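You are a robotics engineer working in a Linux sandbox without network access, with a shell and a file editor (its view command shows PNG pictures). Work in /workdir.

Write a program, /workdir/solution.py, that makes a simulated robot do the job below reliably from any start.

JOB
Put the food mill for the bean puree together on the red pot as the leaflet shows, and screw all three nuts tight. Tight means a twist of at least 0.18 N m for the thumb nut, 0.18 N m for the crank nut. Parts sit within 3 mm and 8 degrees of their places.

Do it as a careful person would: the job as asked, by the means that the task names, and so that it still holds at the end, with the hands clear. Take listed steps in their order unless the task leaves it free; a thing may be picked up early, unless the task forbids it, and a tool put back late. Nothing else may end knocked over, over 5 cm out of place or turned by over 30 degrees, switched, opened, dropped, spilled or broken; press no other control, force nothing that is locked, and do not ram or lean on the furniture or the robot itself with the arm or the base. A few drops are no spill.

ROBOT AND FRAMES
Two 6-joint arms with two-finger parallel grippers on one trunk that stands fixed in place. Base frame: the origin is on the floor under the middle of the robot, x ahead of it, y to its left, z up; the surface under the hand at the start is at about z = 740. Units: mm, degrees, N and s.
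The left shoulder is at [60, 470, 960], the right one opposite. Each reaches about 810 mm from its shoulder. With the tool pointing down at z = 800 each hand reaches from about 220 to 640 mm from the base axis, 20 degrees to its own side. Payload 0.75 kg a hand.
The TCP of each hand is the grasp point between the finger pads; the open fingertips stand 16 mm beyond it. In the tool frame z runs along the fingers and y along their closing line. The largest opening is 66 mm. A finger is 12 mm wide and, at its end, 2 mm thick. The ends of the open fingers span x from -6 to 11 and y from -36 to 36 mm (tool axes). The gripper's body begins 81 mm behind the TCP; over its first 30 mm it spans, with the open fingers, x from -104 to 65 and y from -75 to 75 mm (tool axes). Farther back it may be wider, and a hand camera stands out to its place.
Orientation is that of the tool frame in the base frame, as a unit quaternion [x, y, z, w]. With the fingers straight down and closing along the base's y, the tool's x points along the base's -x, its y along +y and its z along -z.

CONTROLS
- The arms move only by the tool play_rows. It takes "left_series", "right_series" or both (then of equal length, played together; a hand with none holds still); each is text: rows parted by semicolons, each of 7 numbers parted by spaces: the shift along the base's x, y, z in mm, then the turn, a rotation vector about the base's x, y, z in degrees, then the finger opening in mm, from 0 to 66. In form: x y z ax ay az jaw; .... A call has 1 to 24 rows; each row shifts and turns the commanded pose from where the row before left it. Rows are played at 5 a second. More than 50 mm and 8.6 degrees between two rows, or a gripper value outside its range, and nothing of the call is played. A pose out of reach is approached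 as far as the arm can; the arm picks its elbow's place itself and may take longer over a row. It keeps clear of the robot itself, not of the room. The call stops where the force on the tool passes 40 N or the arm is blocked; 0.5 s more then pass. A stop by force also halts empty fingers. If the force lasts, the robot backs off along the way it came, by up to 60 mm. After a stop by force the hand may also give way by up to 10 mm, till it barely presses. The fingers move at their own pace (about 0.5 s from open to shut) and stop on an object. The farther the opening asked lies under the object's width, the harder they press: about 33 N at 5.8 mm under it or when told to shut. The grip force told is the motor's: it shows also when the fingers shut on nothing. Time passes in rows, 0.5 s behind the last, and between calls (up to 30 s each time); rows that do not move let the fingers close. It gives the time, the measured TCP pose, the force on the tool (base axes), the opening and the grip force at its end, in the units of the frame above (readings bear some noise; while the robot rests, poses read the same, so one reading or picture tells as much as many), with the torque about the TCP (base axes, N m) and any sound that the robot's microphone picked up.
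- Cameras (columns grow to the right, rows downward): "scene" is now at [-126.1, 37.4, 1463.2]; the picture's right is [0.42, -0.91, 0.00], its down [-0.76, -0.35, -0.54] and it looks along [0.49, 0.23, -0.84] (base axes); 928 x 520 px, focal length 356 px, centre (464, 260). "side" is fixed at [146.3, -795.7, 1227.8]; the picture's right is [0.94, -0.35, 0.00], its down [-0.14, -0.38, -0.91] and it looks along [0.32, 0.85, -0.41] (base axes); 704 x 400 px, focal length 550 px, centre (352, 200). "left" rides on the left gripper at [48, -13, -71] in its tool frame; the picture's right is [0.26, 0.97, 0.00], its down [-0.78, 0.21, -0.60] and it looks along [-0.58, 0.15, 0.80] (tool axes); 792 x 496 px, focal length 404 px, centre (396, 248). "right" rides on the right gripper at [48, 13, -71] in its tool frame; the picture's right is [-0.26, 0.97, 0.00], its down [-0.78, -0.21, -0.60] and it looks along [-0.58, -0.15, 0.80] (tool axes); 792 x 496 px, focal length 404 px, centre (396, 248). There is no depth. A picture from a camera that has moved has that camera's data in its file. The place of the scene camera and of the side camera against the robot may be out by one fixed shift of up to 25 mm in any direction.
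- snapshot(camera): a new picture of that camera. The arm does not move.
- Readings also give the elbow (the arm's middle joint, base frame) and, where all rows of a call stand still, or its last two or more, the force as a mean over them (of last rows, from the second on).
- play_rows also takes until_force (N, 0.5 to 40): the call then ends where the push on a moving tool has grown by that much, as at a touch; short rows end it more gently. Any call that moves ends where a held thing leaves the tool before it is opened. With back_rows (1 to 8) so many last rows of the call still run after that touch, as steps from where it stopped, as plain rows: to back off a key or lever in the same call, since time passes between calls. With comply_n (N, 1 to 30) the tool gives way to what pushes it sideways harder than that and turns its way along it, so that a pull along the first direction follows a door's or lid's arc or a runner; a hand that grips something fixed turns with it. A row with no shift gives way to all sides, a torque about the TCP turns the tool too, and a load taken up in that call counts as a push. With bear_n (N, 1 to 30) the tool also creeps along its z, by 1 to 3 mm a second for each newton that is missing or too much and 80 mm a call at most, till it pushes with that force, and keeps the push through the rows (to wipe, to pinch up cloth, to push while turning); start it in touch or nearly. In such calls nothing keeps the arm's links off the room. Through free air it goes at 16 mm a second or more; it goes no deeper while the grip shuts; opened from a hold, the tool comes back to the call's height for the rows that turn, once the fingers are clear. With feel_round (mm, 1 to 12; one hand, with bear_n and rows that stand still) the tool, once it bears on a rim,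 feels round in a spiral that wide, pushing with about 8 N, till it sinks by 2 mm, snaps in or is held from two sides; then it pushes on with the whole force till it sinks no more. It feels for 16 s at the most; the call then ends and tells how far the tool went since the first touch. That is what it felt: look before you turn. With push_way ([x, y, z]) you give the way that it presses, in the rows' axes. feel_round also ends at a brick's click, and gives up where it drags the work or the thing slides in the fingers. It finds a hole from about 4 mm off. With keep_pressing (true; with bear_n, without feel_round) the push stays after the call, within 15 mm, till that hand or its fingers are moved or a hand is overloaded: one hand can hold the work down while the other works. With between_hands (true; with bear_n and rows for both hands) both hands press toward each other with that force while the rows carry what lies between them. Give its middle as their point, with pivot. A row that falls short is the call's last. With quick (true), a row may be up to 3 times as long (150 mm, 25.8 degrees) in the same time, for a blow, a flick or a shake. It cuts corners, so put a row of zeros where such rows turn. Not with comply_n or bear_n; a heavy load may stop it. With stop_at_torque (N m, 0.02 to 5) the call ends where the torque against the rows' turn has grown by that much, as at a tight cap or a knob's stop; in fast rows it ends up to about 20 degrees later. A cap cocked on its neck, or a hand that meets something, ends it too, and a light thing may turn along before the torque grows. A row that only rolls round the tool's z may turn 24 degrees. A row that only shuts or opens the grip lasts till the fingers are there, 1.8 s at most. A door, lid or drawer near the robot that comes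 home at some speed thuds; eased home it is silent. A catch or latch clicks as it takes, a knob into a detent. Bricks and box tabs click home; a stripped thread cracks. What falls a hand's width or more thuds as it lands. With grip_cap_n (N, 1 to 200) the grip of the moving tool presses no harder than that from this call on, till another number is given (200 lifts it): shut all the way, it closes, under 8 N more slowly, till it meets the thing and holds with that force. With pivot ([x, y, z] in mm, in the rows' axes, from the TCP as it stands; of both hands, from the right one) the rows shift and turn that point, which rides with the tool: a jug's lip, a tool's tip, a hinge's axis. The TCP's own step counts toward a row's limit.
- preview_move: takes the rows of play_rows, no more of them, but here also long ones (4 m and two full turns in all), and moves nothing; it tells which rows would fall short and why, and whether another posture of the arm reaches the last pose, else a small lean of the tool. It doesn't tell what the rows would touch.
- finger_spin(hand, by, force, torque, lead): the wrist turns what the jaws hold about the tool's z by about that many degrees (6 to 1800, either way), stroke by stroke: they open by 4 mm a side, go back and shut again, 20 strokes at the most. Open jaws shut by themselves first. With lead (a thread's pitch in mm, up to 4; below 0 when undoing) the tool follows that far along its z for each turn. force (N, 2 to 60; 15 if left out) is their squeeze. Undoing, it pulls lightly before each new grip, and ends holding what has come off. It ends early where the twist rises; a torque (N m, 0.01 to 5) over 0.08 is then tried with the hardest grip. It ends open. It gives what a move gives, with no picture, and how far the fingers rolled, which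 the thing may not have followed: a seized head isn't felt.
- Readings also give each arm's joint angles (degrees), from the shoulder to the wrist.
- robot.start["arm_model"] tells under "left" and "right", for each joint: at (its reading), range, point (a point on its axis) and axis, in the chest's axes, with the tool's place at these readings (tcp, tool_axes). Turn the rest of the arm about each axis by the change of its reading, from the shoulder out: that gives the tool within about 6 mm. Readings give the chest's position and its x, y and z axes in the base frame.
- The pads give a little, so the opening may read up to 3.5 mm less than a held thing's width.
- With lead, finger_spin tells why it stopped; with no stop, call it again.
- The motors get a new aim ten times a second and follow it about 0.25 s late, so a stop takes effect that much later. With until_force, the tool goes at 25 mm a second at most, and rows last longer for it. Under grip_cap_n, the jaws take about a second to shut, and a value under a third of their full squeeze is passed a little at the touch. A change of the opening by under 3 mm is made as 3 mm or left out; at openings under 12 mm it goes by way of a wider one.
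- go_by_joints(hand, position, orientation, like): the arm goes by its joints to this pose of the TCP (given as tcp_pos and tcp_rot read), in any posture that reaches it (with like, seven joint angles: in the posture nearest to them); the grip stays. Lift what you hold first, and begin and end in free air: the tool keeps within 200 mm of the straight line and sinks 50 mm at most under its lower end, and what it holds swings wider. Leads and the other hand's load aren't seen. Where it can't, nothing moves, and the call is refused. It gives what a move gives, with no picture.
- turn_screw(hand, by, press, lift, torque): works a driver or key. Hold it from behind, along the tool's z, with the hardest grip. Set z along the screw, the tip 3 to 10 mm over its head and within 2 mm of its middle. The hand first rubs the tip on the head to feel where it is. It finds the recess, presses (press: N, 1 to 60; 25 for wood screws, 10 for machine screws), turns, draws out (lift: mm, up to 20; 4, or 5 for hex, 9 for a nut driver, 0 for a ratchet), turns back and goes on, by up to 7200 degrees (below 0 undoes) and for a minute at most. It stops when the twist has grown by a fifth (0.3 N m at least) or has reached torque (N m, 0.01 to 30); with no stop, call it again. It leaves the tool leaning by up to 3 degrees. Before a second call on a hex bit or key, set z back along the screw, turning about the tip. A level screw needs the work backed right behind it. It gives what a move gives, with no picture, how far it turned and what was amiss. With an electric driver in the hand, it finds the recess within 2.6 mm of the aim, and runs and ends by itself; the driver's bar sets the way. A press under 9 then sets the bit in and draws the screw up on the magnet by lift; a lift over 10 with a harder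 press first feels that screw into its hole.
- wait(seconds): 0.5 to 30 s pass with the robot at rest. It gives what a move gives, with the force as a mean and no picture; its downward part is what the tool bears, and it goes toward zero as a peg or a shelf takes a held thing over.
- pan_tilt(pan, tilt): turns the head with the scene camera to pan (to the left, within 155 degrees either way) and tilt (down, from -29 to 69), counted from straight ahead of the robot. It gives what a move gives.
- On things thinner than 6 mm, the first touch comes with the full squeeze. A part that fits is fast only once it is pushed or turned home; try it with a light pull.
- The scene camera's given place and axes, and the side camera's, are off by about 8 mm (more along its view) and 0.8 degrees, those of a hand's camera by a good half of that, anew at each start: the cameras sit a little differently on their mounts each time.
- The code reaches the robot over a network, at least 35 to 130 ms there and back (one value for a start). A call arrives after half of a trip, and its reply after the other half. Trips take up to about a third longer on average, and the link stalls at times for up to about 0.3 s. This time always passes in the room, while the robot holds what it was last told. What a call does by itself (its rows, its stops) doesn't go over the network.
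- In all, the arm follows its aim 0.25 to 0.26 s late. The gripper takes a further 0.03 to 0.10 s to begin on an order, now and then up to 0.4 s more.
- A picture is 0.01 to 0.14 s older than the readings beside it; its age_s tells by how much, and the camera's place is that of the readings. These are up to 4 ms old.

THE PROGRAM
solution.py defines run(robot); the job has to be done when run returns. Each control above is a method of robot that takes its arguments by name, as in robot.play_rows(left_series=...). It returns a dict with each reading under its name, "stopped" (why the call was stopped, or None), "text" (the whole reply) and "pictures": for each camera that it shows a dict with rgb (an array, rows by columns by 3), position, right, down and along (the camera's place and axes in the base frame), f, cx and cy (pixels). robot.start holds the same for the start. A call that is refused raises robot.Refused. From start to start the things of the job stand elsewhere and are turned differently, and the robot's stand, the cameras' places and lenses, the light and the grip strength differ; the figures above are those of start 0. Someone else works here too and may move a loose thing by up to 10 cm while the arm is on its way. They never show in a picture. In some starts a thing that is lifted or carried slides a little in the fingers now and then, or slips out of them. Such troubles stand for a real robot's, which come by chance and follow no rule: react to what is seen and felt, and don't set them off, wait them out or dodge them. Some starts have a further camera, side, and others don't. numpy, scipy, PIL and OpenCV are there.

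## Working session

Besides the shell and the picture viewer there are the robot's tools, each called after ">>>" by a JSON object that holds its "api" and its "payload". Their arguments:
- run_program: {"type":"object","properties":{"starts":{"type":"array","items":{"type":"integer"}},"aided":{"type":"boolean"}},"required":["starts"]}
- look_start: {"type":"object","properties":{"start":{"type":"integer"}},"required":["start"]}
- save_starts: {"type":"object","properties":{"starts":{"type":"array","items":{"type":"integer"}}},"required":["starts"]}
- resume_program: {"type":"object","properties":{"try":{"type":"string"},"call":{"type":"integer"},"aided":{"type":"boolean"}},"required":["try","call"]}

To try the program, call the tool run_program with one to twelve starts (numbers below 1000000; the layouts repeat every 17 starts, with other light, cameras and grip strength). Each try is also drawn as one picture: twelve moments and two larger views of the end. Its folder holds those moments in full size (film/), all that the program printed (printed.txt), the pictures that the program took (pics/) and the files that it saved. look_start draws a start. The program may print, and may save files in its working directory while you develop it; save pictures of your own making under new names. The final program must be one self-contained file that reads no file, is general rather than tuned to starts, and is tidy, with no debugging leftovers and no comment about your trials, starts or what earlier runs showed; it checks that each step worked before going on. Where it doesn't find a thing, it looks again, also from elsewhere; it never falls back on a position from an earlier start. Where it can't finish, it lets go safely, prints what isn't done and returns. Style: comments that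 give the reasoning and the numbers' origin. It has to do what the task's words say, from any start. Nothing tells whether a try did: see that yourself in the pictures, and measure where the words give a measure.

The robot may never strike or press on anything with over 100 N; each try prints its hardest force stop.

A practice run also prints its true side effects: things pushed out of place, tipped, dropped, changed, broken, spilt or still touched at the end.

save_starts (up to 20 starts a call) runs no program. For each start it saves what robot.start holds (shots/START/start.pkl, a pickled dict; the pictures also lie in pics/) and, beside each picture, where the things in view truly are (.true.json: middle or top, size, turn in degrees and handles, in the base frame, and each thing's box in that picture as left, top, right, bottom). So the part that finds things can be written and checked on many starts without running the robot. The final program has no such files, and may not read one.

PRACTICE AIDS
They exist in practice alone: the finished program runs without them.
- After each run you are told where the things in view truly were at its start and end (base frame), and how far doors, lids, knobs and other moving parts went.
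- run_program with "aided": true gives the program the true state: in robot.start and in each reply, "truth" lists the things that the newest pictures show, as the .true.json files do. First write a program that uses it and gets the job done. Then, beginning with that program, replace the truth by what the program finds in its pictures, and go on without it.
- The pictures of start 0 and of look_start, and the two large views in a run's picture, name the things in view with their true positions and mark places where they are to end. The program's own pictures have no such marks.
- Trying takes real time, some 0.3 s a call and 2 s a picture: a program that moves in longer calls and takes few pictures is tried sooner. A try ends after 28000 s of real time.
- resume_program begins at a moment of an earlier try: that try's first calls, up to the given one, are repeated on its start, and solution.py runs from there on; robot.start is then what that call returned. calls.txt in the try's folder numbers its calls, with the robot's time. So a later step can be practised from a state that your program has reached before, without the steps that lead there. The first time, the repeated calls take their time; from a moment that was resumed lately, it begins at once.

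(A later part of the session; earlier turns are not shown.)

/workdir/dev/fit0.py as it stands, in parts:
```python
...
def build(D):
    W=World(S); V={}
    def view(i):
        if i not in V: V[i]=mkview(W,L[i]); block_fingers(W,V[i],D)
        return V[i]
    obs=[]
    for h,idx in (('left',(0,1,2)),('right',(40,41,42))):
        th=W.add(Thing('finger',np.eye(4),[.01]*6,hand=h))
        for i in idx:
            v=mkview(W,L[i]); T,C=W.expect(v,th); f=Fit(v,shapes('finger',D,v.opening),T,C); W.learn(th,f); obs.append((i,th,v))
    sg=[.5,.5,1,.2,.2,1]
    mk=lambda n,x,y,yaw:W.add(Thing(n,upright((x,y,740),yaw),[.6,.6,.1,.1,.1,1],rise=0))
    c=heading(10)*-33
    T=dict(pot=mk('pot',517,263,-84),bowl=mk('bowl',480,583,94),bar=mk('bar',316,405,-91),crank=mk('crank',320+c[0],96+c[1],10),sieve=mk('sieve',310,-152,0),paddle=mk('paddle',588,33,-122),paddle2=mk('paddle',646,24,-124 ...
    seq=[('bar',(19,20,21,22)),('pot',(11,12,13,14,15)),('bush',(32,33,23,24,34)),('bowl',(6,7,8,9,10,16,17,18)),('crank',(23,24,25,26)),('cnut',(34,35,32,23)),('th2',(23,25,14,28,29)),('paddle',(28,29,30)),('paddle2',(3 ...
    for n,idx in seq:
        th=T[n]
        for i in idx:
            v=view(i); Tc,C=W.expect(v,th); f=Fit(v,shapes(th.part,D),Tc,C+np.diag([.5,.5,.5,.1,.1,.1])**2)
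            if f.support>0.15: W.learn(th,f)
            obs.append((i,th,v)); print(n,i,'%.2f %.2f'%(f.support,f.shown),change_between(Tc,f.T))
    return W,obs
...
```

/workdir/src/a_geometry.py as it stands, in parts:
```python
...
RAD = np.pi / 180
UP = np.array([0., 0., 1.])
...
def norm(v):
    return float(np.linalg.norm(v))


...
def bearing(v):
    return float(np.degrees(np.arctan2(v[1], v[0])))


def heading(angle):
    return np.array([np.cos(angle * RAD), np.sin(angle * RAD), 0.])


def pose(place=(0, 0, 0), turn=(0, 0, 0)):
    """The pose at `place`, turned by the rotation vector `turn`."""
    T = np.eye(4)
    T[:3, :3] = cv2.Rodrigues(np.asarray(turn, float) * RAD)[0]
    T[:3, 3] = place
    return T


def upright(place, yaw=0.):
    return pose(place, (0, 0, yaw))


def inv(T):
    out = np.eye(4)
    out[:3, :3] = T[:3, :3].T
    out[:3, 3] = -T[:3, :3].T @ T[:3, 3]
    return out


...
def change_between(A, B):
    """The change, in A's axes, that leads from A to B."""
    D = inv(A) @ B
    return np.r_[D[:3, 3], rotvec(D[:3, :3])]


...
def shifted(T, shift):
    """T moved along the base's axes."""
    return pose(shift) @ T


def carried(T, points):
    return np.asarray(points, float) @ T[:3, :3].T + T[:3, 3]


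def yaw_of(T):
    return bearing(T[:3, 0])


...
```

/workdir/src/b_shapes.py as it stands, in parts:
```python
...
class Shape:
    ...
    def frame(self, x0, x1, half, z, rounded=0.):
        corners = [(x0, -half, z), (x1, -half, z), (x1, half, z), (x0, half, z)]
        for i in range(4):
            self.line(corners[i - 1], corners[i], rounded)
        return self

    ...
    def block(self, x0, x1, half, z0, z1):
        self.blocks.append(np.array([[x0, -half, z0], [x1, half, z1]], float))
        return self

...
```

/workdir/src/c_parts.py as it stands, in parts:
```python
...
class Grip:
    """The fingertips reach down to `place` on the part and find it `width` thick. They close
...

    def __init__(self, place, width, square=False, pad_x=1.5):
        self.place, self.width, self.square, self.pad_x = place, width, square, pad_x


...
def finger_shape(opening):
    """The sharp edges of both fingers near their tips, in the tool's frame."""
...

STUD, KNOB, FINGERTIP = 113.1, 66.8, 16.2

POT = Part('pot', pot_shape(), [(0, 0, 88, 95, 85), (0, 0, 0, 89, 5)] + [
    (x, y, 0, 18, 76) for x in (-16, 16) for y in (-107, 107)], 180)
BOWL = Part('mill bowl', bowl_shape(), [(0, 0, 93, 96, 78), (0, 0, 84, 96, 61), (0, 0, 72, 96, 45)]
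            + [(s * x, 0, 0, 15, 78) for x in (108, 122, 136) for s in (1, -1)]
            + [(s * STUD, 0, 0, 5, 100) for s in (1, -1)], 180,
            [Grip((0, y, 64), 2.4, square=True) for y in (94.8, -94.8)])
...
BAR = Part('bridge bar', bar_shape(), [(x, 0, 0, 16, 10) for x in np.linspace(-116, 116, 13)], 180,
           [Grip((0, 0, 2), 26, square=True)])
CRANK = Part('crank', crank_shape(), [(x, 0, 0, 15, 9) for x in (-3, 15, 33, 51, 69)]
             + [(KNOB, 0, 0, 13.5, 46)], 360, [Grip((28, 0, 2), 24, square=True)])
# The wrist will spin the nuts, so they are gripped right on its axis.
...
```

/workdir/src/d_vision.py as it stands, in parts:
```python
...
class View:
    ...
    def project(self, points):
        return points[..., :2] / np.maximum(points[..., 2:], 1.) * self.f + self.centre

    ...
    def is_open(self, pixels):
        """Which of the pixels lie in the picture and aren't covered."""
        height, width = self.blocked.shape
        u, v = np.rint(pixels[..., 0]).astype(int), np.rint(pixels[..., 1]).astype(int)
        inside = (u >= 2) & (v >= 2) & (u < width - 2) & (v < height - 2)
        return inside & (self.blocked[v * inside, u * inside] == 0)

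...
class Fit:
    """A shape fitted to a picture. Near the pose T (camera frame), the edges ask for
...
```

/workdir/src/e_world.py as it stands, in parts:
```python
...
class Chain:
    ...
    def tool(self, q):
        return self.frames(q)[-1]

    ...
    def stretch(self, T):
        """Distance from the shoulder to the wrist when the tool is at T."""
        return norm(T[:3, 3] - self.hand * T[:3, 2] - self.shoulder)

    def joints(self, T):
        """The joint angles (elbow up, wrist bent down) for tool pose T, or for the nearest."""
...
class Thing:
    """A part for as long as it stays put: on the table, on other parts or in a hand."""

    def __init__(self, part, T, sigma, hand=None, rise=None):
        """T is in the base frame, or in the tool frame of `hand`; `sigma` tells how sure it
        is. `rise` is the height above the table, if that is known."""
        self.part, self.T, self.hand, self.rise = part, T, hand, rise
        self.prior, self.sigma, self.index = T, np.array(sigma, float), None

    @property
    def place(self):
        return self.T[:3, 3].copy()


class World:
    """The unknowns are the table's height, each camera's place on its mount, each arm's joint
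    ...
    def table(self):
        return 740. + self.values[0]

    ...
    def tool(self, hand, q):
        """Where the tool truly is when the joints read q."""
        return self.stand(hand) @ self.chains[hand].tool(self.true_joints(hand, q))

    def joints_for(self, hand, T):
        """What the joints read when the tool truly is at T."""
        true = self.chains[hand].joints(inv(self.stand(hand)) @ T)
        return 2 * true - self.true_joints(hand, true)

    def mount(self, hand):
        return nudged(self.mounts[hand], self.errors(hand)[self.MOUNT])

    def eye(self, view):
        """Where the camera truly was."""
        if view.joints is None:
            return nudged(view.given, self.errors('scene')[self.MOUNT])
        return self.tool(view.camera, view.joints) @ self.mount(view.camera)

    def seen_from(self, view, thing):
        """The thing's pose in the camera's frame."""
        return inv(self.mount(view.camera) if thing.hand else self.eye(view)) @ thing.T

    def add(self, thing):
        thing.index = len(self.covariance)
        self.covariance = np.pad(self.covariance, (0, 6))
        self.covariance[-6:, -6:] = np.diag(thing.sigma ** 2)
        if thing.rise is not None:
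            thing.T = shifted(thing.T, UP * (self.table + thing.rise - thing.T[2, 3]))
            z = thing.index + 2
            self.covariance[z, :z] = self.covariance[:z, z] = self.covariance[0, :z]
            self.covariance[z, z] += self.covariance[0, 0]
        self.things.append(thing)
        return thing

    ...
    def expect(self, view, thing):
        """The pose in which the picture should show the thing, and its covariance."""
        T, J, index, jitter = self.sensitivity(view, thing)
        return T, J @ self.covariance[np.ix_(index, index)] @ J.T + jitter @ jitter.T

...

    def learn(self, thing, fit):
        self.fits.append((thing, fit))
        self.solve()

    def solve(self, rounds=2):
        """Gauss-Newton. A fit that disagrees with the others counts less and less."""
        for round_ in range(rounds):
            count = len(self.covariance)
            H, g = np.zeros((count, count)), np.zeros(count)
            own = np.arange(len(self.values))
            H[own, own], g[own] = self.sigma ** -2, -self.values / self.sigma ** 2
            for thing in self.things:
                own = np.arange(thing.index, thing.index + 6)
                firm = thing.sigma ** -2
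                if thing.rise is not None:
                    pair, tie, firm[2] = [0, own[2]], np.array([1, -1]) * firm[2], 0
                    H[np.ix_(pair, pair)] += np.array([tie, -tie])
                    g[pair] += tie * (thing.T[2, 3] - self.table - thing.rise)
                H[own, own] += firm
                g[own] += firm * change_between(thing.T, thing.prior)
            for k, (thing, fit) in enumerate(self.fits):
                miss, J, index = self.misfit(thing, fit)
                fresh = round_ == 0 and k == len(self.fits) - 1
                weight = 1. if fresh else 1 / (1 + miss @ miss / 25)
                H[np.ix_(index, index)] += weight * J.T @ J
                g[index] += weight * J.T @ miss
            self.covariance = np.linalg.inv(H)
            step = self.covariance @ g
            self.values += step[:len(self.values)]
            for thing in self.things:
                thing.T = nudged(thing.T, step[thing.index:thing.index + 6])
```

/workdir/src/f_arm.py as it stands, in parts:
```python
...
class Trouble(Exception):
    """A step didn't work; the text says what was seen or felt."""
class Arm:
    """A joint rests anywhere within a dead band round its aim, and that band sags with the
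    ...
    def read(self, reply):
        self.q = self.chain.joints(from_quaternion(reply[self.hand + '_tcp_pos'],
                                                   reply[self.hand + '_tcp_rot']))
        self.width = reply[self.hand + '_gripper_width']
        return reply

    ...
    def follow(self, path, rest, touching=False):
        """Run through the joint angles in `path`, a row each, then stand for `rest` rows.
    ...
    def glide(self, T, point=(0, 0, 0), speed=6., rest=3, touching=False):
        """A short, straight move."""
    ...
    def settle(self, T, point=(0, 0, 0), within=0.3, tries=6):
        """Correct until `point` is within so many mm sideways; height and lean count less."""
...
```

```bash
cd /workdir; python - <<'E'
s=open('/workdir/src/e_world.py').read()
s=s.replace('''    def __init__(self, part, T, sigma, hand=None, rise=None):
        """T is in the base frame, or in the tool frame of `hand`; `sigma` tells how sure it
        is. `rise` is the height above the table, if that is known."""
        self.part, self.T, self.hand, self.rise = part, T, hand, rise
        self.prior, self.sigma, self.index = T, np.array(sigma, float), None
''','''    def __init__(self, part, T, sigma, hand=None, rise=None):
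        """T is in the base frame, and `sigma` tells how sure it is along the part's own axes;
        `rise` is the height above the table, if known. In a `hand`, both go by the tool's
        axes, and the part pivots between the pads."""
        self.part, self.T, self.hand, self.rise = part, T, hand, rise
        self.prior, spread = T, np.diag(np.array(sigma, float))
        if hand:
            R, lever = T[:3, :3].T, T[:3, 3] - PAD
            spread = np.block([[R, R @ np.cross(np.eye(3), lever).T * RAD], [0 * R, R]]) @ spread
        self.firmness, self.index = np.linalg.inv(spread @ spread.T), None
''')
s=s.replace("self.covariance[-6:, -6:] = np.diag(thing.sigma ** 2)","self.covariance[-6:, -6:] = np.linalg.inv(thing.firmness)")
s=s.replace('''                firm = thing.sigma ** -2
                if thing.rise is not None:
                    pair, tie, firm[2] = [0, own[2]], np.array([1, -1]) * firm[2], 0
''','''                firm = thing.firmness.copy()
                if thing.rise is not None:
                    pair, tie, firm[2, 2] = [0, own[2]], np.array([1, -1]) * firm[2, 2], 0
''')
s=s.replace('''                H[own, own] += firm
                g[own] += firm * change_between(thing.T, thing.prior)
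''','''                H[np.ix_(own, own)] += firm
                g[own] += firm @ change_between(thing.T, thing.prior)
''')
s=s.replace('''    def learn(self, thing, fit):
        self.fits.append((thing, fit))
        self.solve()

    def solve(self, rounds=2):
        """Gauss-Newton. A fit that disagrees with the others counts less and less."""
        for round_ in range(rounds):
''','''    def learn(self, fits):
        """Take in these (thing, fit) pairs by Gauss-Newton steps. A fit that goes on
        disagreeing with the others counts less and less."""
        known = len(self.fits)
        self.fits += fits
        for round_ in range(2):
''')
s=s.replace("fresh = round_ == 0 and k == len(self.fits) - 1","fresh = round_ == 0 and k >= known")
open('/workdir/src/e_world.py','w').write(s)
s=open('/workdir/src/c_parts.py').read()
s=s.replace("STUD, KNOB, FINGERTIP = 113.1, 66.8, 16.2\n","STUD, KNOB, FINGERTIP = 113.1, 66.8, 16.2\nPAD = np.array([1.5, 0, 9])                     # the middle of what the pads hold, tool frame\n")
s=s.replace('''    def __init__(self, place, width, square=False, pad_x=1.5):
        self.place, self.width, self.square, self.pad_x = place, width, square, pad_x
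''','''    def __init__(self, place, width, square=False, on_axis=False, for_fitting=True):
        self.place, self.width, self.square = np.array(place, float), width, square
        self.pad, self.for_fitting = PAD * (not on_axis, 1, 1), for_fitting
        self.opening = width + (16 if square and width > 20 else 24)
''').replace("pad_x=0","on_axis=True").replace("360, [Grip((28, 0, 2), 24, square=True)])","360,\n             [Grip((28, 0, 2), 24, square=True), Grip((KNOB, 0, 20), 26, for_fitting=False)])")
open('/workdir/src/c_parts.py','w').write(s)
E
sed -i 's/W.learn(th,f)/W.learn([(th,f)])/' dev/fit0.py
cat > src/h_plan.py <<'E'


# ----------------------------------------------------------------------------------------
# Choosing grasps and places: what is in reach, and what keeps the hand clear.
# ----------------------------------------------------------------------------------------

DOWN = pose(turn=(0, 180, 0))
REACH = 588.            # shoulder to wrist; the arm is straight at 606, and soft just before
PLATFORM = (186., 836.)  # front edge and top of the plate that the arms stand on


@functools.lru_cache(maxsize=None)
def hand_points(opening):
    """Points on the outside of the gripper, in the tool's frame."""
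    points = []
    for depth in np.arange(0, 97, 6.):          # the fingers widen from the tips to their slides
        back, front = max(-1.8 - .36 * depth, -25), 7.8 + .21 * depth if depth < 45 else 32
        points += [(x, side * (opening / 2 + y), FINGERTIP - depth)
                   for x in np.linspace(back, front, 2 + int(depth / 18)) for side in (1, -1)
                   for y in (0, min(2.5 + .43 * depth, 31))]
    points += [(x, y, -81) for x in np.linspace(-104, 65, 13) for y in np.linspace(-75, 75, 11)]
    points += [(x, y, -58) for x in (40, 53, 66) for y in (-28, -14, 0, 14, 28)]       # camera
    points += [(*(60 * heading(a))[:2], z) for a in range(0, 360, 45) for z in (-140, -210)]
    return np.array(points)


def bodies_at(part, T):
    """The part's rings (x, y, inner radius, outer radius, top) in the base frame."""
    rings = part.bodies.copy()
    tops = carried(T, rings[:, [0, 1, 4]])
    rings[:, :2], rings[:, 4] = tops[:, :2], tops[:, 2]
    return rings


class Room:
    """What a hand must keep clear of. Hands come from above, so everything counts as solid
    from its top down."""

    def __init__(self, world, things):
        self.world, self.table = world, world.table
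        stands = [(*chain.shoulder[:2], 0, 75, 1000) for chain in world.chains.values()]
        self.rings = np.vstack([stands] + [bodies_at(t.part, t.T) for t in things])

    def gaps(self, T, opening):
        """The hand's distance from each ring and from the platform."""
        points, rings = carried(T, hand_points(round(opening))), self.rings
        rings = rings[np.linalg.norm(rings[:, :2] - T[:2, 3], axis=1) < rings[:, 3] + 260]
        radius = np.hypot(points[:, :1] - rings[:, 0], points[:, 1:2] - rings[:, 1])
        aside = np.maximum(np.maximum(rings[:, 2] - radius, radius - rings[:, 3]), 0)
        above = np.maximum(points[:, 2:] - rings[:, 4], 0)
        platform = np.hypot(*np.maximum(points[:, ::2] - PLATFORM, 0).T).min()
        return np.r_[np.hypot(aside, above).min(0), platform]

    def gap_round(self, part, T):
        """How far the part, standing at T, is from the others in plan view."""
        own, rings = bodies_at(part, T), self.rings
        apart = np.hypot(own[:, :1] - rings[:, 0], own[:, 1:2] - rings[:, 1])
        return min((apart - own[:, 3:4] - rings[:, 3]).min(),
                   (own[:, 0] - own[:, 3]).min() - PLATFORM[0])

    def reaches(self, hand, T, spare=0.):
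        chain = self.world.chains[hand]
        q = self.world.joints_for(hand, T)
        return (chain.stretch(T) < REACH - spare and q[4] > 10 and abs(q[3]) < 85
                and np.all((q > chain.limits[:, 0] + 8) & (q < chain.limits[:, 1] - 8)))

    def cost(self, hand, T, opening, least_gap=5.):
        """How awkward the tool pose is; infinite if it is out of reach or too tight."""
        chain = self.world.chains[hand]
        if chain.stretch(T) >= REACH or not self.reaches(hand, T):
            return np.inf
        gaps = self.gaps(T, opening)
        if gaps.min() < least_gap:
            return np.inf
        return (float(np.sum(np.maximum(24 - gaps, 0) ** 2)) / 20 + abs(chain.joints(T)[5]) / 40
                + max(chain.stretch(T) - 540, 0) / 10)


class Grasp:
    """A tool pose `G` in a part's frame: turned by `yaw`, tilted about the closing line so as
    to reach farther, and leaning across it so as to keep clear of something."""

    def __init__(self, grip, yaw, tilt=0., lean=0.):
        self.grip, self.yaw, self.tilt, self.lean = grip, yaw, tilt, lean
        R = upright((0, 0, 0), yaw) @ pose(turn=(0, -tilt, 0)) @ pose(turn=(lean, 0, 0)) @ DOWN
        corners = [(x, y * (grip.opening / 2 + 2.5), FINGERTIP)
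                   for x in (-1.8, 7.8) for y in (1, -1)]
        lowest = carried(R, corners)[:, 2].min()
        self.G = shifted(R, grip.place - np.r_[carried(R, grip.pad)[:2], lowest])
        self.cost = abs(tilt) / 3 + abs(lean)

    @property
    def held(self):
        """The part's pose in the tool's frame: the flat pads square it up when they close."""
        return inv(Grasp(self.grip, self.yaw, self.tilt).G)


@functools.lru_cache(maxsize=None)
def grasps(part, for_fitting):
    """Parts are fitted with the tool upright; they are only carried over with a tilt."""
    found = []
    for grip in part.grips:
        if grip.for_fitting or not for_fitting:
            tilts = (0,) if for_fitting else (0, 10, 20, 28, 35, -10, -20, -28)
            found += [Grasp(grip, yaw, tilt, lean) for tilt in tilts
                      for yaw in range(0, 360, 180 if grip.square else 15)
                      for lean in ((0, 8, -8) if part in (BAR, CRANK) and grip.square else (0,))]
    return found


def turns(part):
    """The turns about its axis after which the part is the same as before."""
    return range(0, 360, part.period or 15)


def best_turn(room, part, seat, held, opening):
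    """The cost and the pose of the part for the handiest way to lay it on its seat."""
    choices = [seat @ upright((0, 0, 0), turn) for turn in turns(part)]
    costs = [room.cost('left', T @ inv(held), opening, least_gap=0) for T in choices]
    return min(costs), choices[int(np.argmin(costs))]


def fitting_grasp(room, part, T, seat):
    """The left hand's best grasp of the part at T for laying it on its seat, or None."""
    best, least = None, np.inf
    for grasp in grasps(part, True):
        cost = grasp.cost + room.cost('left', T @ grasp.G, grasp.grip.opening)
        if cost < least and part.period and seat is not None:
            cost += best_turn(room, part, seat, grasp.held, grasp.grip.opening)[0]
        if cost < least:
            best, least = grasp, cost
    return best


def carrying_grasps(room, hand, part, T):
    """The hand's possible grasps of the part at T: the best for each grip and tilt."""
    best = {}
    for grasp in grasps(part, False):
        key = (id(grasp.grip), grasp.tilt)
        cost = grasp.cost + room.cost(hand, T @ grasp.G, grasp.grip.opening)
        if cost < best.get(key, (np.inf,))[0]:
            best[key] = (cost, grasp)
    return sorted(best.values(), key=lambda choice: choice[0])


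def plan_carry(room, hand, part, T, spots, suits):
    """A grasp at T and a pose on one of the (ranked) spots that `suits`, or None."""
    choices, best, least = carrying_grasps(room, hand, part, T), None, np.inf
    shoulder = room.world.chains[hand].shoulder
    for spot_cost, spot in spots:
        # The part turns with the arm's waist, and the wrist can add to that.
        swing = bearing(spot - shoulder) - bearing(T[:3, 3] - shoulder)
        for grasp_cost, grasp in choices:
            for turn in (0, 25, -25, 50, -50, 90, -90):
                if spot_cost + grasp_cost >= least:
                    break
                there = upright(spot, yaw_of(T) + swing + turn) @ pose(-grasp.grip.place * (1, 1, 0))
                if room.gap_round(part, there) < 10:
                    continue
                cost = spot_cost + grasp_cost + room.cost(hand, there @ grasp.G, grasp.grip.opening)
                if cost < least and suits(there):
                    best, least = (grasp, there), cost
                    break
    return best
E
python - <<'E'
s=open('/workdir/src/a_geometry.py').read()
if 'functools' not in s: open('/workdir/src/a_geometry.py','w').write('import functools\n\n'+s)
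E
cat > src/i_hands.py <<'E'


# ----------------------------------------------------------------------------------------
# Looking at things, picking them up and setting them down.
# ----------------------------------------------------------------------------------------

# How well a pose is known before a picture is taken: mm along x, y, z, then degrees.
SEEN_FROM_AFAR = (12, 12, .2, .1, .1, 8)
JUST_SET_DOWN = (2.5, 2.5, .2, .1, .1, 4)
JUST_GRIPPED = (1.2, .3, .8, .7, 2, 1)
SLID_IN_GRIP = (4, .6, 4, 2, 7, 4)
GOOD_FIT = 0.42         # share of an outline on edges; a true fit has 0.5 to 0.9


class Workbench:
    def __init__(self, robot):
        self.robot, self.world = robot, World(robot.start)
        self.left, self.right = (Arm(robot, self.world, hand) for hand in ('left', 'right'))
        self.standing = []                      # the Things on the table and in the mill
        self.held = {'left': None, 'right': None}
        self.fingers = {hand: self.world.add(Thing(None, np.eye(4), [.1] * 6, hand))
                        for hand in self.held}

    def room(self, without=None):
        return Room(self.world, [thing for thing in self.standing if thing is not without])

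    def stand(self, part, T, sigma, rise=0., instead_of=None):
        """Note that the part stands at T from now on."""
        thing = self.world.add(Thing(part, upright(T[:3, 3], yaw_of(T)), sigma, rise=rise))
        self.standing = [other for other in self.standing if other is not instead_of] + [thing]
        return thing

    # --- pictures ---

    def look(self, arm):
        """A hand camera's picture, with the fingers and their slides marked as covering it."""
        view = arm.look()
        if not any(fit.view.camera == arm.hand for _, fit in self.world.fits) or arm.width > 60:
            T, covariance = self.world.expect(view, self.fingers[arm.hand])
            fit = Fit(view, finger_shape(arm.width), T, covariance)
            if fit.support > GOOD_FIT:
                self.world.learn([(self.fingers[arm.hand], fit)])
        to_camera = inv(self.world.mount(arm.hand))
        for corners in ([(7.8, 0, 16.2), (-1.8, 0, 16.2), (7.8, 2.5, 16.2), (-24, 6, -45),
                         (-24, 29, -45), (20.5, 29, -45), (20.5, 4, -45)],
                        [(18, 3, -28), (18, 24, -26), (31, 4, -46), (31, 32, -46), (-24, 6, -45),
                         (-24, 32, -45)]):
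            for side in (1, -1):
                points = (np.array(corners) + (0, arm.width / 2, 0)) * (1, side, 1)
                view.block(carried(to_camera, points), 3)
        return view

    def covering(self, view, thing):
        """The other things that may hide some of this one, as the camera sees them."""
        if thing.hand:
            return []
        others = [other for other in self.standing
                  if other is not thing and norm(other.place - thing.place) < 300]
        others += [self.held[view.camera]] if self.held.get(view.camera) else []
        return [(other.part.shape, self.world.seen_from(view, other)) for other in others]

    def fit(self, view, thing):
        T, covariance = self.world.expect(view, thing)
        return Fit(view, thing.part.shape, T, covariance, self.covering(view, thing))

    def measure(self, view, thing, least_shown=0.25):
        """Whether the picture shows the thing about where it is thought to be; learn from it."""
        fit = self.fit(view, thing)
        good = fit.support > GOOD_FIT and fit.shown > least_shown
        trace(self, view, thing, fit, good)
        if good:
            self.world.learn([(thing, fit)])
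        return good

    def measure_others(self, view, without):
        """Whatever else is in plain view helps to calibrate the arm."""
        for thing in self.standing:
            T = self.world.seen_from(view, thing)
            if (thing not in without and 80 < T[2, 3] and norm(T[:3, 3]) < 420
                    and view.is_open(view.project(T[:3, 3]))):
                self.measure(view, thing, least_shown=0.6)

    # --- moves ---

    def lowest(self, arm, T):
        """Height of the lowest point of the hand and of what it holds, with the tool at T."""
        points, held = hand_points(round(arm.jaw)), self.held[arm.hand]
        if held:
            rings = held.part.bodies
            points = np.vstack([points] + [carried(held.T, rings[:, :3] * (1, 1, 0) + np.outer(
                rings[:, 3], heading(a))) for a in range(0, 360, 90)])
        return carried(T, points)[:, 2].min()

    def within_reach(self, arm, T, reach=REACH + 6):
        """T, drawn in toward the shoulder as far as it has to be."""
        wrist = T[:3, 3] - arm.chain.hand * T[:3, 2] - arm.chain.shoulder
        farthest = np.sqrt(max(reach ** 2 - wrist[2] ** 2, 0))
        return shifted(T, -heading(bearing(wrist)) * max(norm(wrist[:2]) - farthest, 0))

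    def overhead(self, arm, T):
        """T, raised till hand and load pass over everything."""
        top = max([PLATFORM[1]] + [thing.place[2] + thing.part.height for thing in self.standing])
        return self.within_reach(arm, shifted(T, UP * max(top + 22 - self.lowest(arm, T), 0)))

    def rise(self, arm, rest=0):
        """Straight up, out of whatever stands round the hand."""
        start, end = arm.tool, self.overhead(arm, arm.tool)
        height = end[2, 3] - start[2, 3]
        if height > 8:
            steps = np.unique(np.minimum(np.cumsum([3, 7, 14] + [24] * 12), height))
            arm.follow([self.world.joints_for(arm.hand, self.within_reach(
                arm, shifted(start, UP * step))) for step in steps], rest)

    def travel(self, arm, T, speed=40.):
        """Up, over and down to T."""
        if norm((T - arm.tool)[:2, 3]) > 25 or norm(change_between(arm.tool, T)[3:]) > 20:
            self.rise(arm)
            over = self.overhead(arm, T)
            if over[2, 3] < T[2, 3] + 5:
                return arm.swing(T, speed)
            arm.swing(over, speed, rest=1)
        arm.glide(T, speed=20.)

    def park(self, arm):
        """Out of the other arm's way and out of the head camera's view of the table."""
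        side = np.sign(arm.chain.shoulder[1])
        place = arm.chain.shoulder + 250 * heading(side * 35) + 30 * UP
        if norm(arm.tool[:3, 3] - place) > 30:
            self.travel(arm, upright(place, side * 35) @ DOWN)

    def viewpoint(self, arm, tool, place, distance):
        """The tool, turned as in `tool`, where its camera sees `place` clear of the fingers."""
        direction = np.array([-0.43, 0, 0.9])
        spot = self.world.mount(arm.hand)[:3, 3] * (1, 0, 1) + distance * direction
        return self.within_reach(arm, shifted(tool, place - carried(tool, spot)))

    # --- picking up and setting down ---

    def inspect(self, arm, thing, tool):
        """Look at the thing from above with the tool turned as in `tool`, and tell its Thing:
        a new one if it has been moved."""
        middle = carried(thing.T, np.r_[thing.part.bodies[:, :2].mean(0), thing.part.height / 2])
        distance = 310 if thing.part in (POT, BOWL, BAR) else 240
        self.travel(arm, self.overhead(arm, self.viewpoint(arm, tool, middle, distance)))
        view = self.look(arm)
        if not self.measure(view, thing):
            thing = self.find_again(arm, view, thing)
        self.measure_others(view, [thing])
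        return thing

    def pick(self, arm, thing, grasp):
        """Take the thing up. Tells False, with the hand empty, if it isn't where it was."""
        grip = grasp.grip
        self.travel(arm, self.within_reach(arm, shifted(thing.T @ grasp.G, UP * 45)))
        if not self.measure(self.look(arm), thing):
            return False
        arm.jaw = grip.opening
        arm.glide(shifted(thing.T @ grasp.G, UP * 22), PAD, speed=10.)
        arm.settle(shifted(thing.T @ grasp.G, UP * 22), PAD, within=2., tries=2)
        arm.glide(shifted(thing.T @ grasp.G, UP * 5), PAD)
        if not self.measure(self.look(arm), thing, least_shown=0.1):
            return False
        arm.glide(thing.T @ grasp.G, PAD, speed=2.5, touching=True)
        arm.settle(thing.T @ grasp.G, PAD, within=1., tries=3)
        offset = change_between(thing.T @ grasp.G, arm.tool)[:3] * (1, 0, 1)
        width = arm.grip(0)
        note('gripped', thing.part.name, width, offset)
        if not -4.5 < width - grip.width < 3.5 or width < 0.4:
            arm.grip(grip.opening)
            return False
        self.standing.remove(thing)
        self.held[arm.hand] = self.world.add(Thing(thing.part, shifted(grasp.held, -offset),
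                                                   JUST_GRIPPED, arm.hand))
        return True

    def check_grip(self, arm, view):
        """Measure how the part lies in the fingers now."""
        former = self.held[arm.hand]
        for sigma in (JUST_GRIPPED, SLID_IN_GRIP):
            held = self.world.add(Thing(former.part, former.T, sigma, arm.hand))
            if self.measure(view, held, least_shown=0.1):
                self.held[arm.hand] = held
                note('  in hand', change_between(inv(former.T), inv(held.T)))
                return held
        raise Trouble('the %s is not seen in the fingers' % former.part.name)

    def lower(self, arm, T, press=3.5):
        """Bring the held part down to T and a little on; tell how far above T it stays."""
        held = self.held[arm.hand].T
        arm.glide(shifted(T, -UP * press) @ inv(held), held[:3, 3], speed=2., touching=True)
        return (arm.tool @ held - T)[2, 3]

    def let_go(self, arm, sigma, rise=0.):
        held = self.held[arm.hand]
        T = arm.tool @ held.T
        arm.grip(arm.width + 18)
        self.held[arm.hand] = None
        thing = self.stand(held.part, T, sigma, rise)
        self.rise(arm)
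        arm.jaw = arm.OPEN
        return thing

    def set_down(self, arm, there):
        """Put the held part on the table."""
        self.travel(arm, shifted(there, UP * 20) @ inv(self.held[arm.hand].T), speed=30.)
        held = self.check_grip(arm, self.look(arm))
        arm.glide(shifted(there, UP * 6) @ inv(held.T), held.T[:3, 3])
        note('set down', self.lower(arm, there))
        return self.let_go(arm, JUST_SET_DOWN)
E
```

```text
(no output)
```

```bash
cd /workdir; ls; wc -l src/*.py dev/*.py; cat build.py; cat src/a_geometry.py src/b_shapes.py
```

```text
build.py
dev
pics
runs
shots
solution.py
src
start0
   93 src/a_geometry.py
  103 src/b_shapes.py
  143 src/c_parts.py
  163 src/d_vision.py
  232 src/e_world.py
  156 src/f_arm.py
  164 src/h_plan.py
  209 src/i_hands.py
   52 dev/base0.py
   72 dev/dims.py
   31 dev/fit0.py
   47 dev/fitdims.py
   13 dev/kin0.py
   17 dev/layouts.py
   22 dev/lib.py
    9 dev/lm.py
   14 dev/mont.py
   22 dev/servo.py
   65 dev/sievecal.py
    7 dev/t_prev.py
   20 dev/t_servo.py
 1654 total
import sys,glob
# build.py [extra files...]: concatenates src/ (and development extras) into solution.py
files=sorted(glob.glob('/workdir/src/[0a-z]_*.py'))+sys.argv[1:]
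open('/workdir/solution.py','w').write(''.join(open(f).read() for f in files))
compile(open('/workdir/solution.py').read(),'solution.py','exec')
import functools

import cv2
import numpy as np

RAD = np.pi / 180
UP = np.array([0., 0., 1.])


# ----------------------------------------------------------------------------------------
# Geometry. Poses are 4x4 matrices in mm; a small change of pose is a 6-vector (mm, degrees).
# ----------------------------------------------------------------------------------------

def norm(v):
    return float(np.linalg.norm(v))


def wrap(angle, period=360.):
    return (angle + period / 2) % period - period / 2


def bearing(v):
    return float(np.degrees(np.arctan2(v[1], v[0])))


def heading(angle):
    return np.array([np.cos(angle * RAD), np.sin(angle * RAD), 0.])


def pose(place=(0, 0, 0), turn=(0, 0, 0)):
    """The pose at `place`, turned by the rotation vector `turn`."""
    T = np.eye(4)
    T[:3, :3] = cv2.Rodrigues(np.asarray(turn, float) * RAD)[0]
    T[:3, 3] = place
    return T


def upright(place, yaw=0.):
    return pose(place, (0, 0, yaw))


def inv(T):
    out = np.eye(4)
    out[:3, :3] = T[:3, :3].T
    out[:3, 3] = -T[:3, :3].T @ T[:3, 3]
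    return out


def rotvec(R):
    """Rotation vector of a rotation matrix, exact also for tiny angles."""
    axis = np.array([R[2, 1] - R[1, 2], R[0, 2] - R[2, 0], R[1, 0] - R[0, 1]]) / 2
    sine, cosine = norm(axis), (np.trace(R) - 1) / 2
    if cosine < -0.9:
        return cv2.Rodrigues(np.ascontiguousarray(R))[0].ravel() / RAD
    return axis / max(sine, 1e-12) * np.arctan2(sine, cosine) / RAD


def nudged(T, change):
    """T after a change given in its own axes."""
    return T @ pose(change[:3], change[3:])


def change_between(A, B):
    """The change, in A's axes, that leads from A to B."""
    D = inv(A) @ B
    return np.r_[D[:3, 3], rotvec(D[:3, :3])]


def blend(A, B, share):
    return nudged(A, share * change_between(A, B))


def shifted(T, shift):
    """T moved along the base's axes."""
    return pose(shift) @ T


def carried(T, points):
    return np.asarray(points, float) @ T[:3, :3].T + T[:3, 3]


def yaw_of(T):
    return bearing(T[:3, 0])


def lean_of(T):
    return float(np.degrees(np.arccos(np.clip(T[2, 2], -1, 1))))


def from_quaternion(place, q):
    q = np.asarray(q, float)
    sine = max(norm(q[:3]), 1e-12)
    return pose(place, q[:3] / sine * 2 * np.arctan2(sine, q[3]) / RAD)


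# ----------------------------------------------------------------------------------------
# Models of the parts: their visible edges, and the surfaces that hide edges.
# ----------------------------------------------------------------------------------------

class Shape:
    """A part in its own frame: z up from its underside, on its axis or main hole."""

    def __init__(self, spacing):
        self.spacing = spacing                  # mm between the sampled edge points
        self.points, self.tangents, self.radii = np.zeros((0, 3)), np.zeros((0, 3)), np.zeros(0)
        self.walls, self.cones, self.blocks = [], [], []

    def curve(self, points, rounded=0.):
        """A sharp edge along the points, or the axis of a tube or fillet of radius `rounded`."""
        points = np.asarray(points, float)
        for side in ((1, -1) if rounded else (0,)):
            self.points = np.vstack([self.points, (points[1:] + points[:-1]) / 2])
            self.tangents = np.vstack([self.tangents, np.diff(points, axis=0)])
            self.radii = np.r_[self.radii, np.full(len(points) - 1, side * rounded)]
        return self

    def steps(self, length, least=2):
        return max(least, int(round(length / self.spacing))) + 1

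    def line(self, a, b, rounded=0.):
        return self.curve(np.linspace(a, b, self.steps(round(norm(np.subtract(a, b))))), rounded)

    def ring(self, radius, z, x=0., rounded=0.):
        angle = np.linspace(0, 2 * np.pi, self.steps(6.3 * round(radius), 14))
        radius = radius / np.cos(angle[1] / 2)  # the chords' middles then lie on the circle
        return self.curve(np.c_[x + radius * np.cos(angle), radius * np.sin(angle), z + 0 * angle],
                          rounded)

    def frame(self, x0, x1, half, z, rounded=0.):
        corners = [(x0, -half, z), (x1, -half, z), (x1, half, z), (x0, half, z)]
        for i in range(4):
            self.line(corners[i - 1], corners[i], rounded)
        return self

    def turned(self, profile, rings=(), walls=(), x=0.):
        """A surface of revolution through the (radius, z) points of `profile`. Of these,
        `rings` make a circular edge, and the stretches that start at `walls` an outline."""
        for i, (a, b) in enumerate(zip(profile, profile[1:])):
            self.cones.append((x, *a, *b))
            if i in walls:
                self.walls.append(self.cones[-1])
        for i in rings:
            self.ring(*profile[i], x)
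        return self

    def block(self, x0, x1, half, z0, z1):
        self.blocks.append(np.array([[x0, -half, z0], [x1, half, z1]], float))
        return self

    def edges(self, eye):
        """Points and directions of all edges and of the outlines as seen from `eye`."""
        aside = np.cross(self.tangents, eye - self.points)
        aside *= (self.radii / (np.linalg.norm(aside, axis=1) + 1e-9))[:, None]
        points, tangents = [self.points + aside], [self.tangents]
        for x, r0, z0, r1, z1 in self.walls:
            slope = (r1 - r0) / (z1 - z0)
            offset = eye[:2] - (x, 0)
            cosine = (r0 + slope * (eye[2] - z0)) / max(norm(offset), 1e-6)
            if abs(cosine) >= 1:
                continue
            share = np.linspace(0.1, 0.9, self.steps(round(abs(z1 - z0)), 4))[:, None]
            for side in (1, -1):
                out = heading(bearing(offset) + side * np.arccos(cosine) / RAD)
                a, b = r0 * out + (x, 0, z0), r1 * out + (x, 0, z1)
                points.append(a + share * (b - a))
                tangents.append(0 * share + (b - a))
        tangents = np.vstack(tangents)
        return np.vstack(points), tangents / np.linalg.norm(tangents, axis=1)[:, None]

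    def hides(self, points, eye):
        """Which of the points (in this frame) lie behind one of the surfaces."""
        ray = eye - points
        length = np.linalg.norm(ray, axis=1)
        start = 0.8 / length                    # a surface doesn't hide its own edge
        hidden = np.zeros(len(points), bool)
        with np.errstate(divide='ignore', invalid='ignore'):
            for x, r0, z0, r1, z1 in self.cones:
                p = points[:, :2] - (x, 0)
                if abs(z1 - z0) < 1e-6:
                    t = (z0 - points[:, 2]) / ray[:, 2]
                    r = np.linalg.norm(p + t[:, None] * ray[:, :2], axis=1)
                    hidden |= (t > start) & (t < 1) & (r > min(r0, r1)) & (r < max(r0, r1))
                    continue
                slope = (r1 - r0) / (z1 - z0)
                r, dr = r0 + slope * (points[:, 2] - z0), slope * ray[:, 2]
                a = (ray[:, :2] ** 2).sum(1) - dr ** 2
                b = (p * ray[:, :2]).sum(1) - r * dr
                root = np.sqrt(b * b - a * ((p ** 2).sum(1) - r ** 2))
                for t in ((root - b) / a, (-root - b) / a):
                    z = points[:, 2] + t * ray[:, 2]
                    hidden |= (t > start) & (t < 1) & (z > min(z0, z1)) & (z < max(z0, z1))
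            for box in self.blocks:
                t = (box[:, None] - points) / ray
                enter, leave = t.min(0).max(1), t.max(0).min(1)
                hidden |= (leave > np.maximum(enter, 0) + start) & (enter < 1)
        return hidden
```

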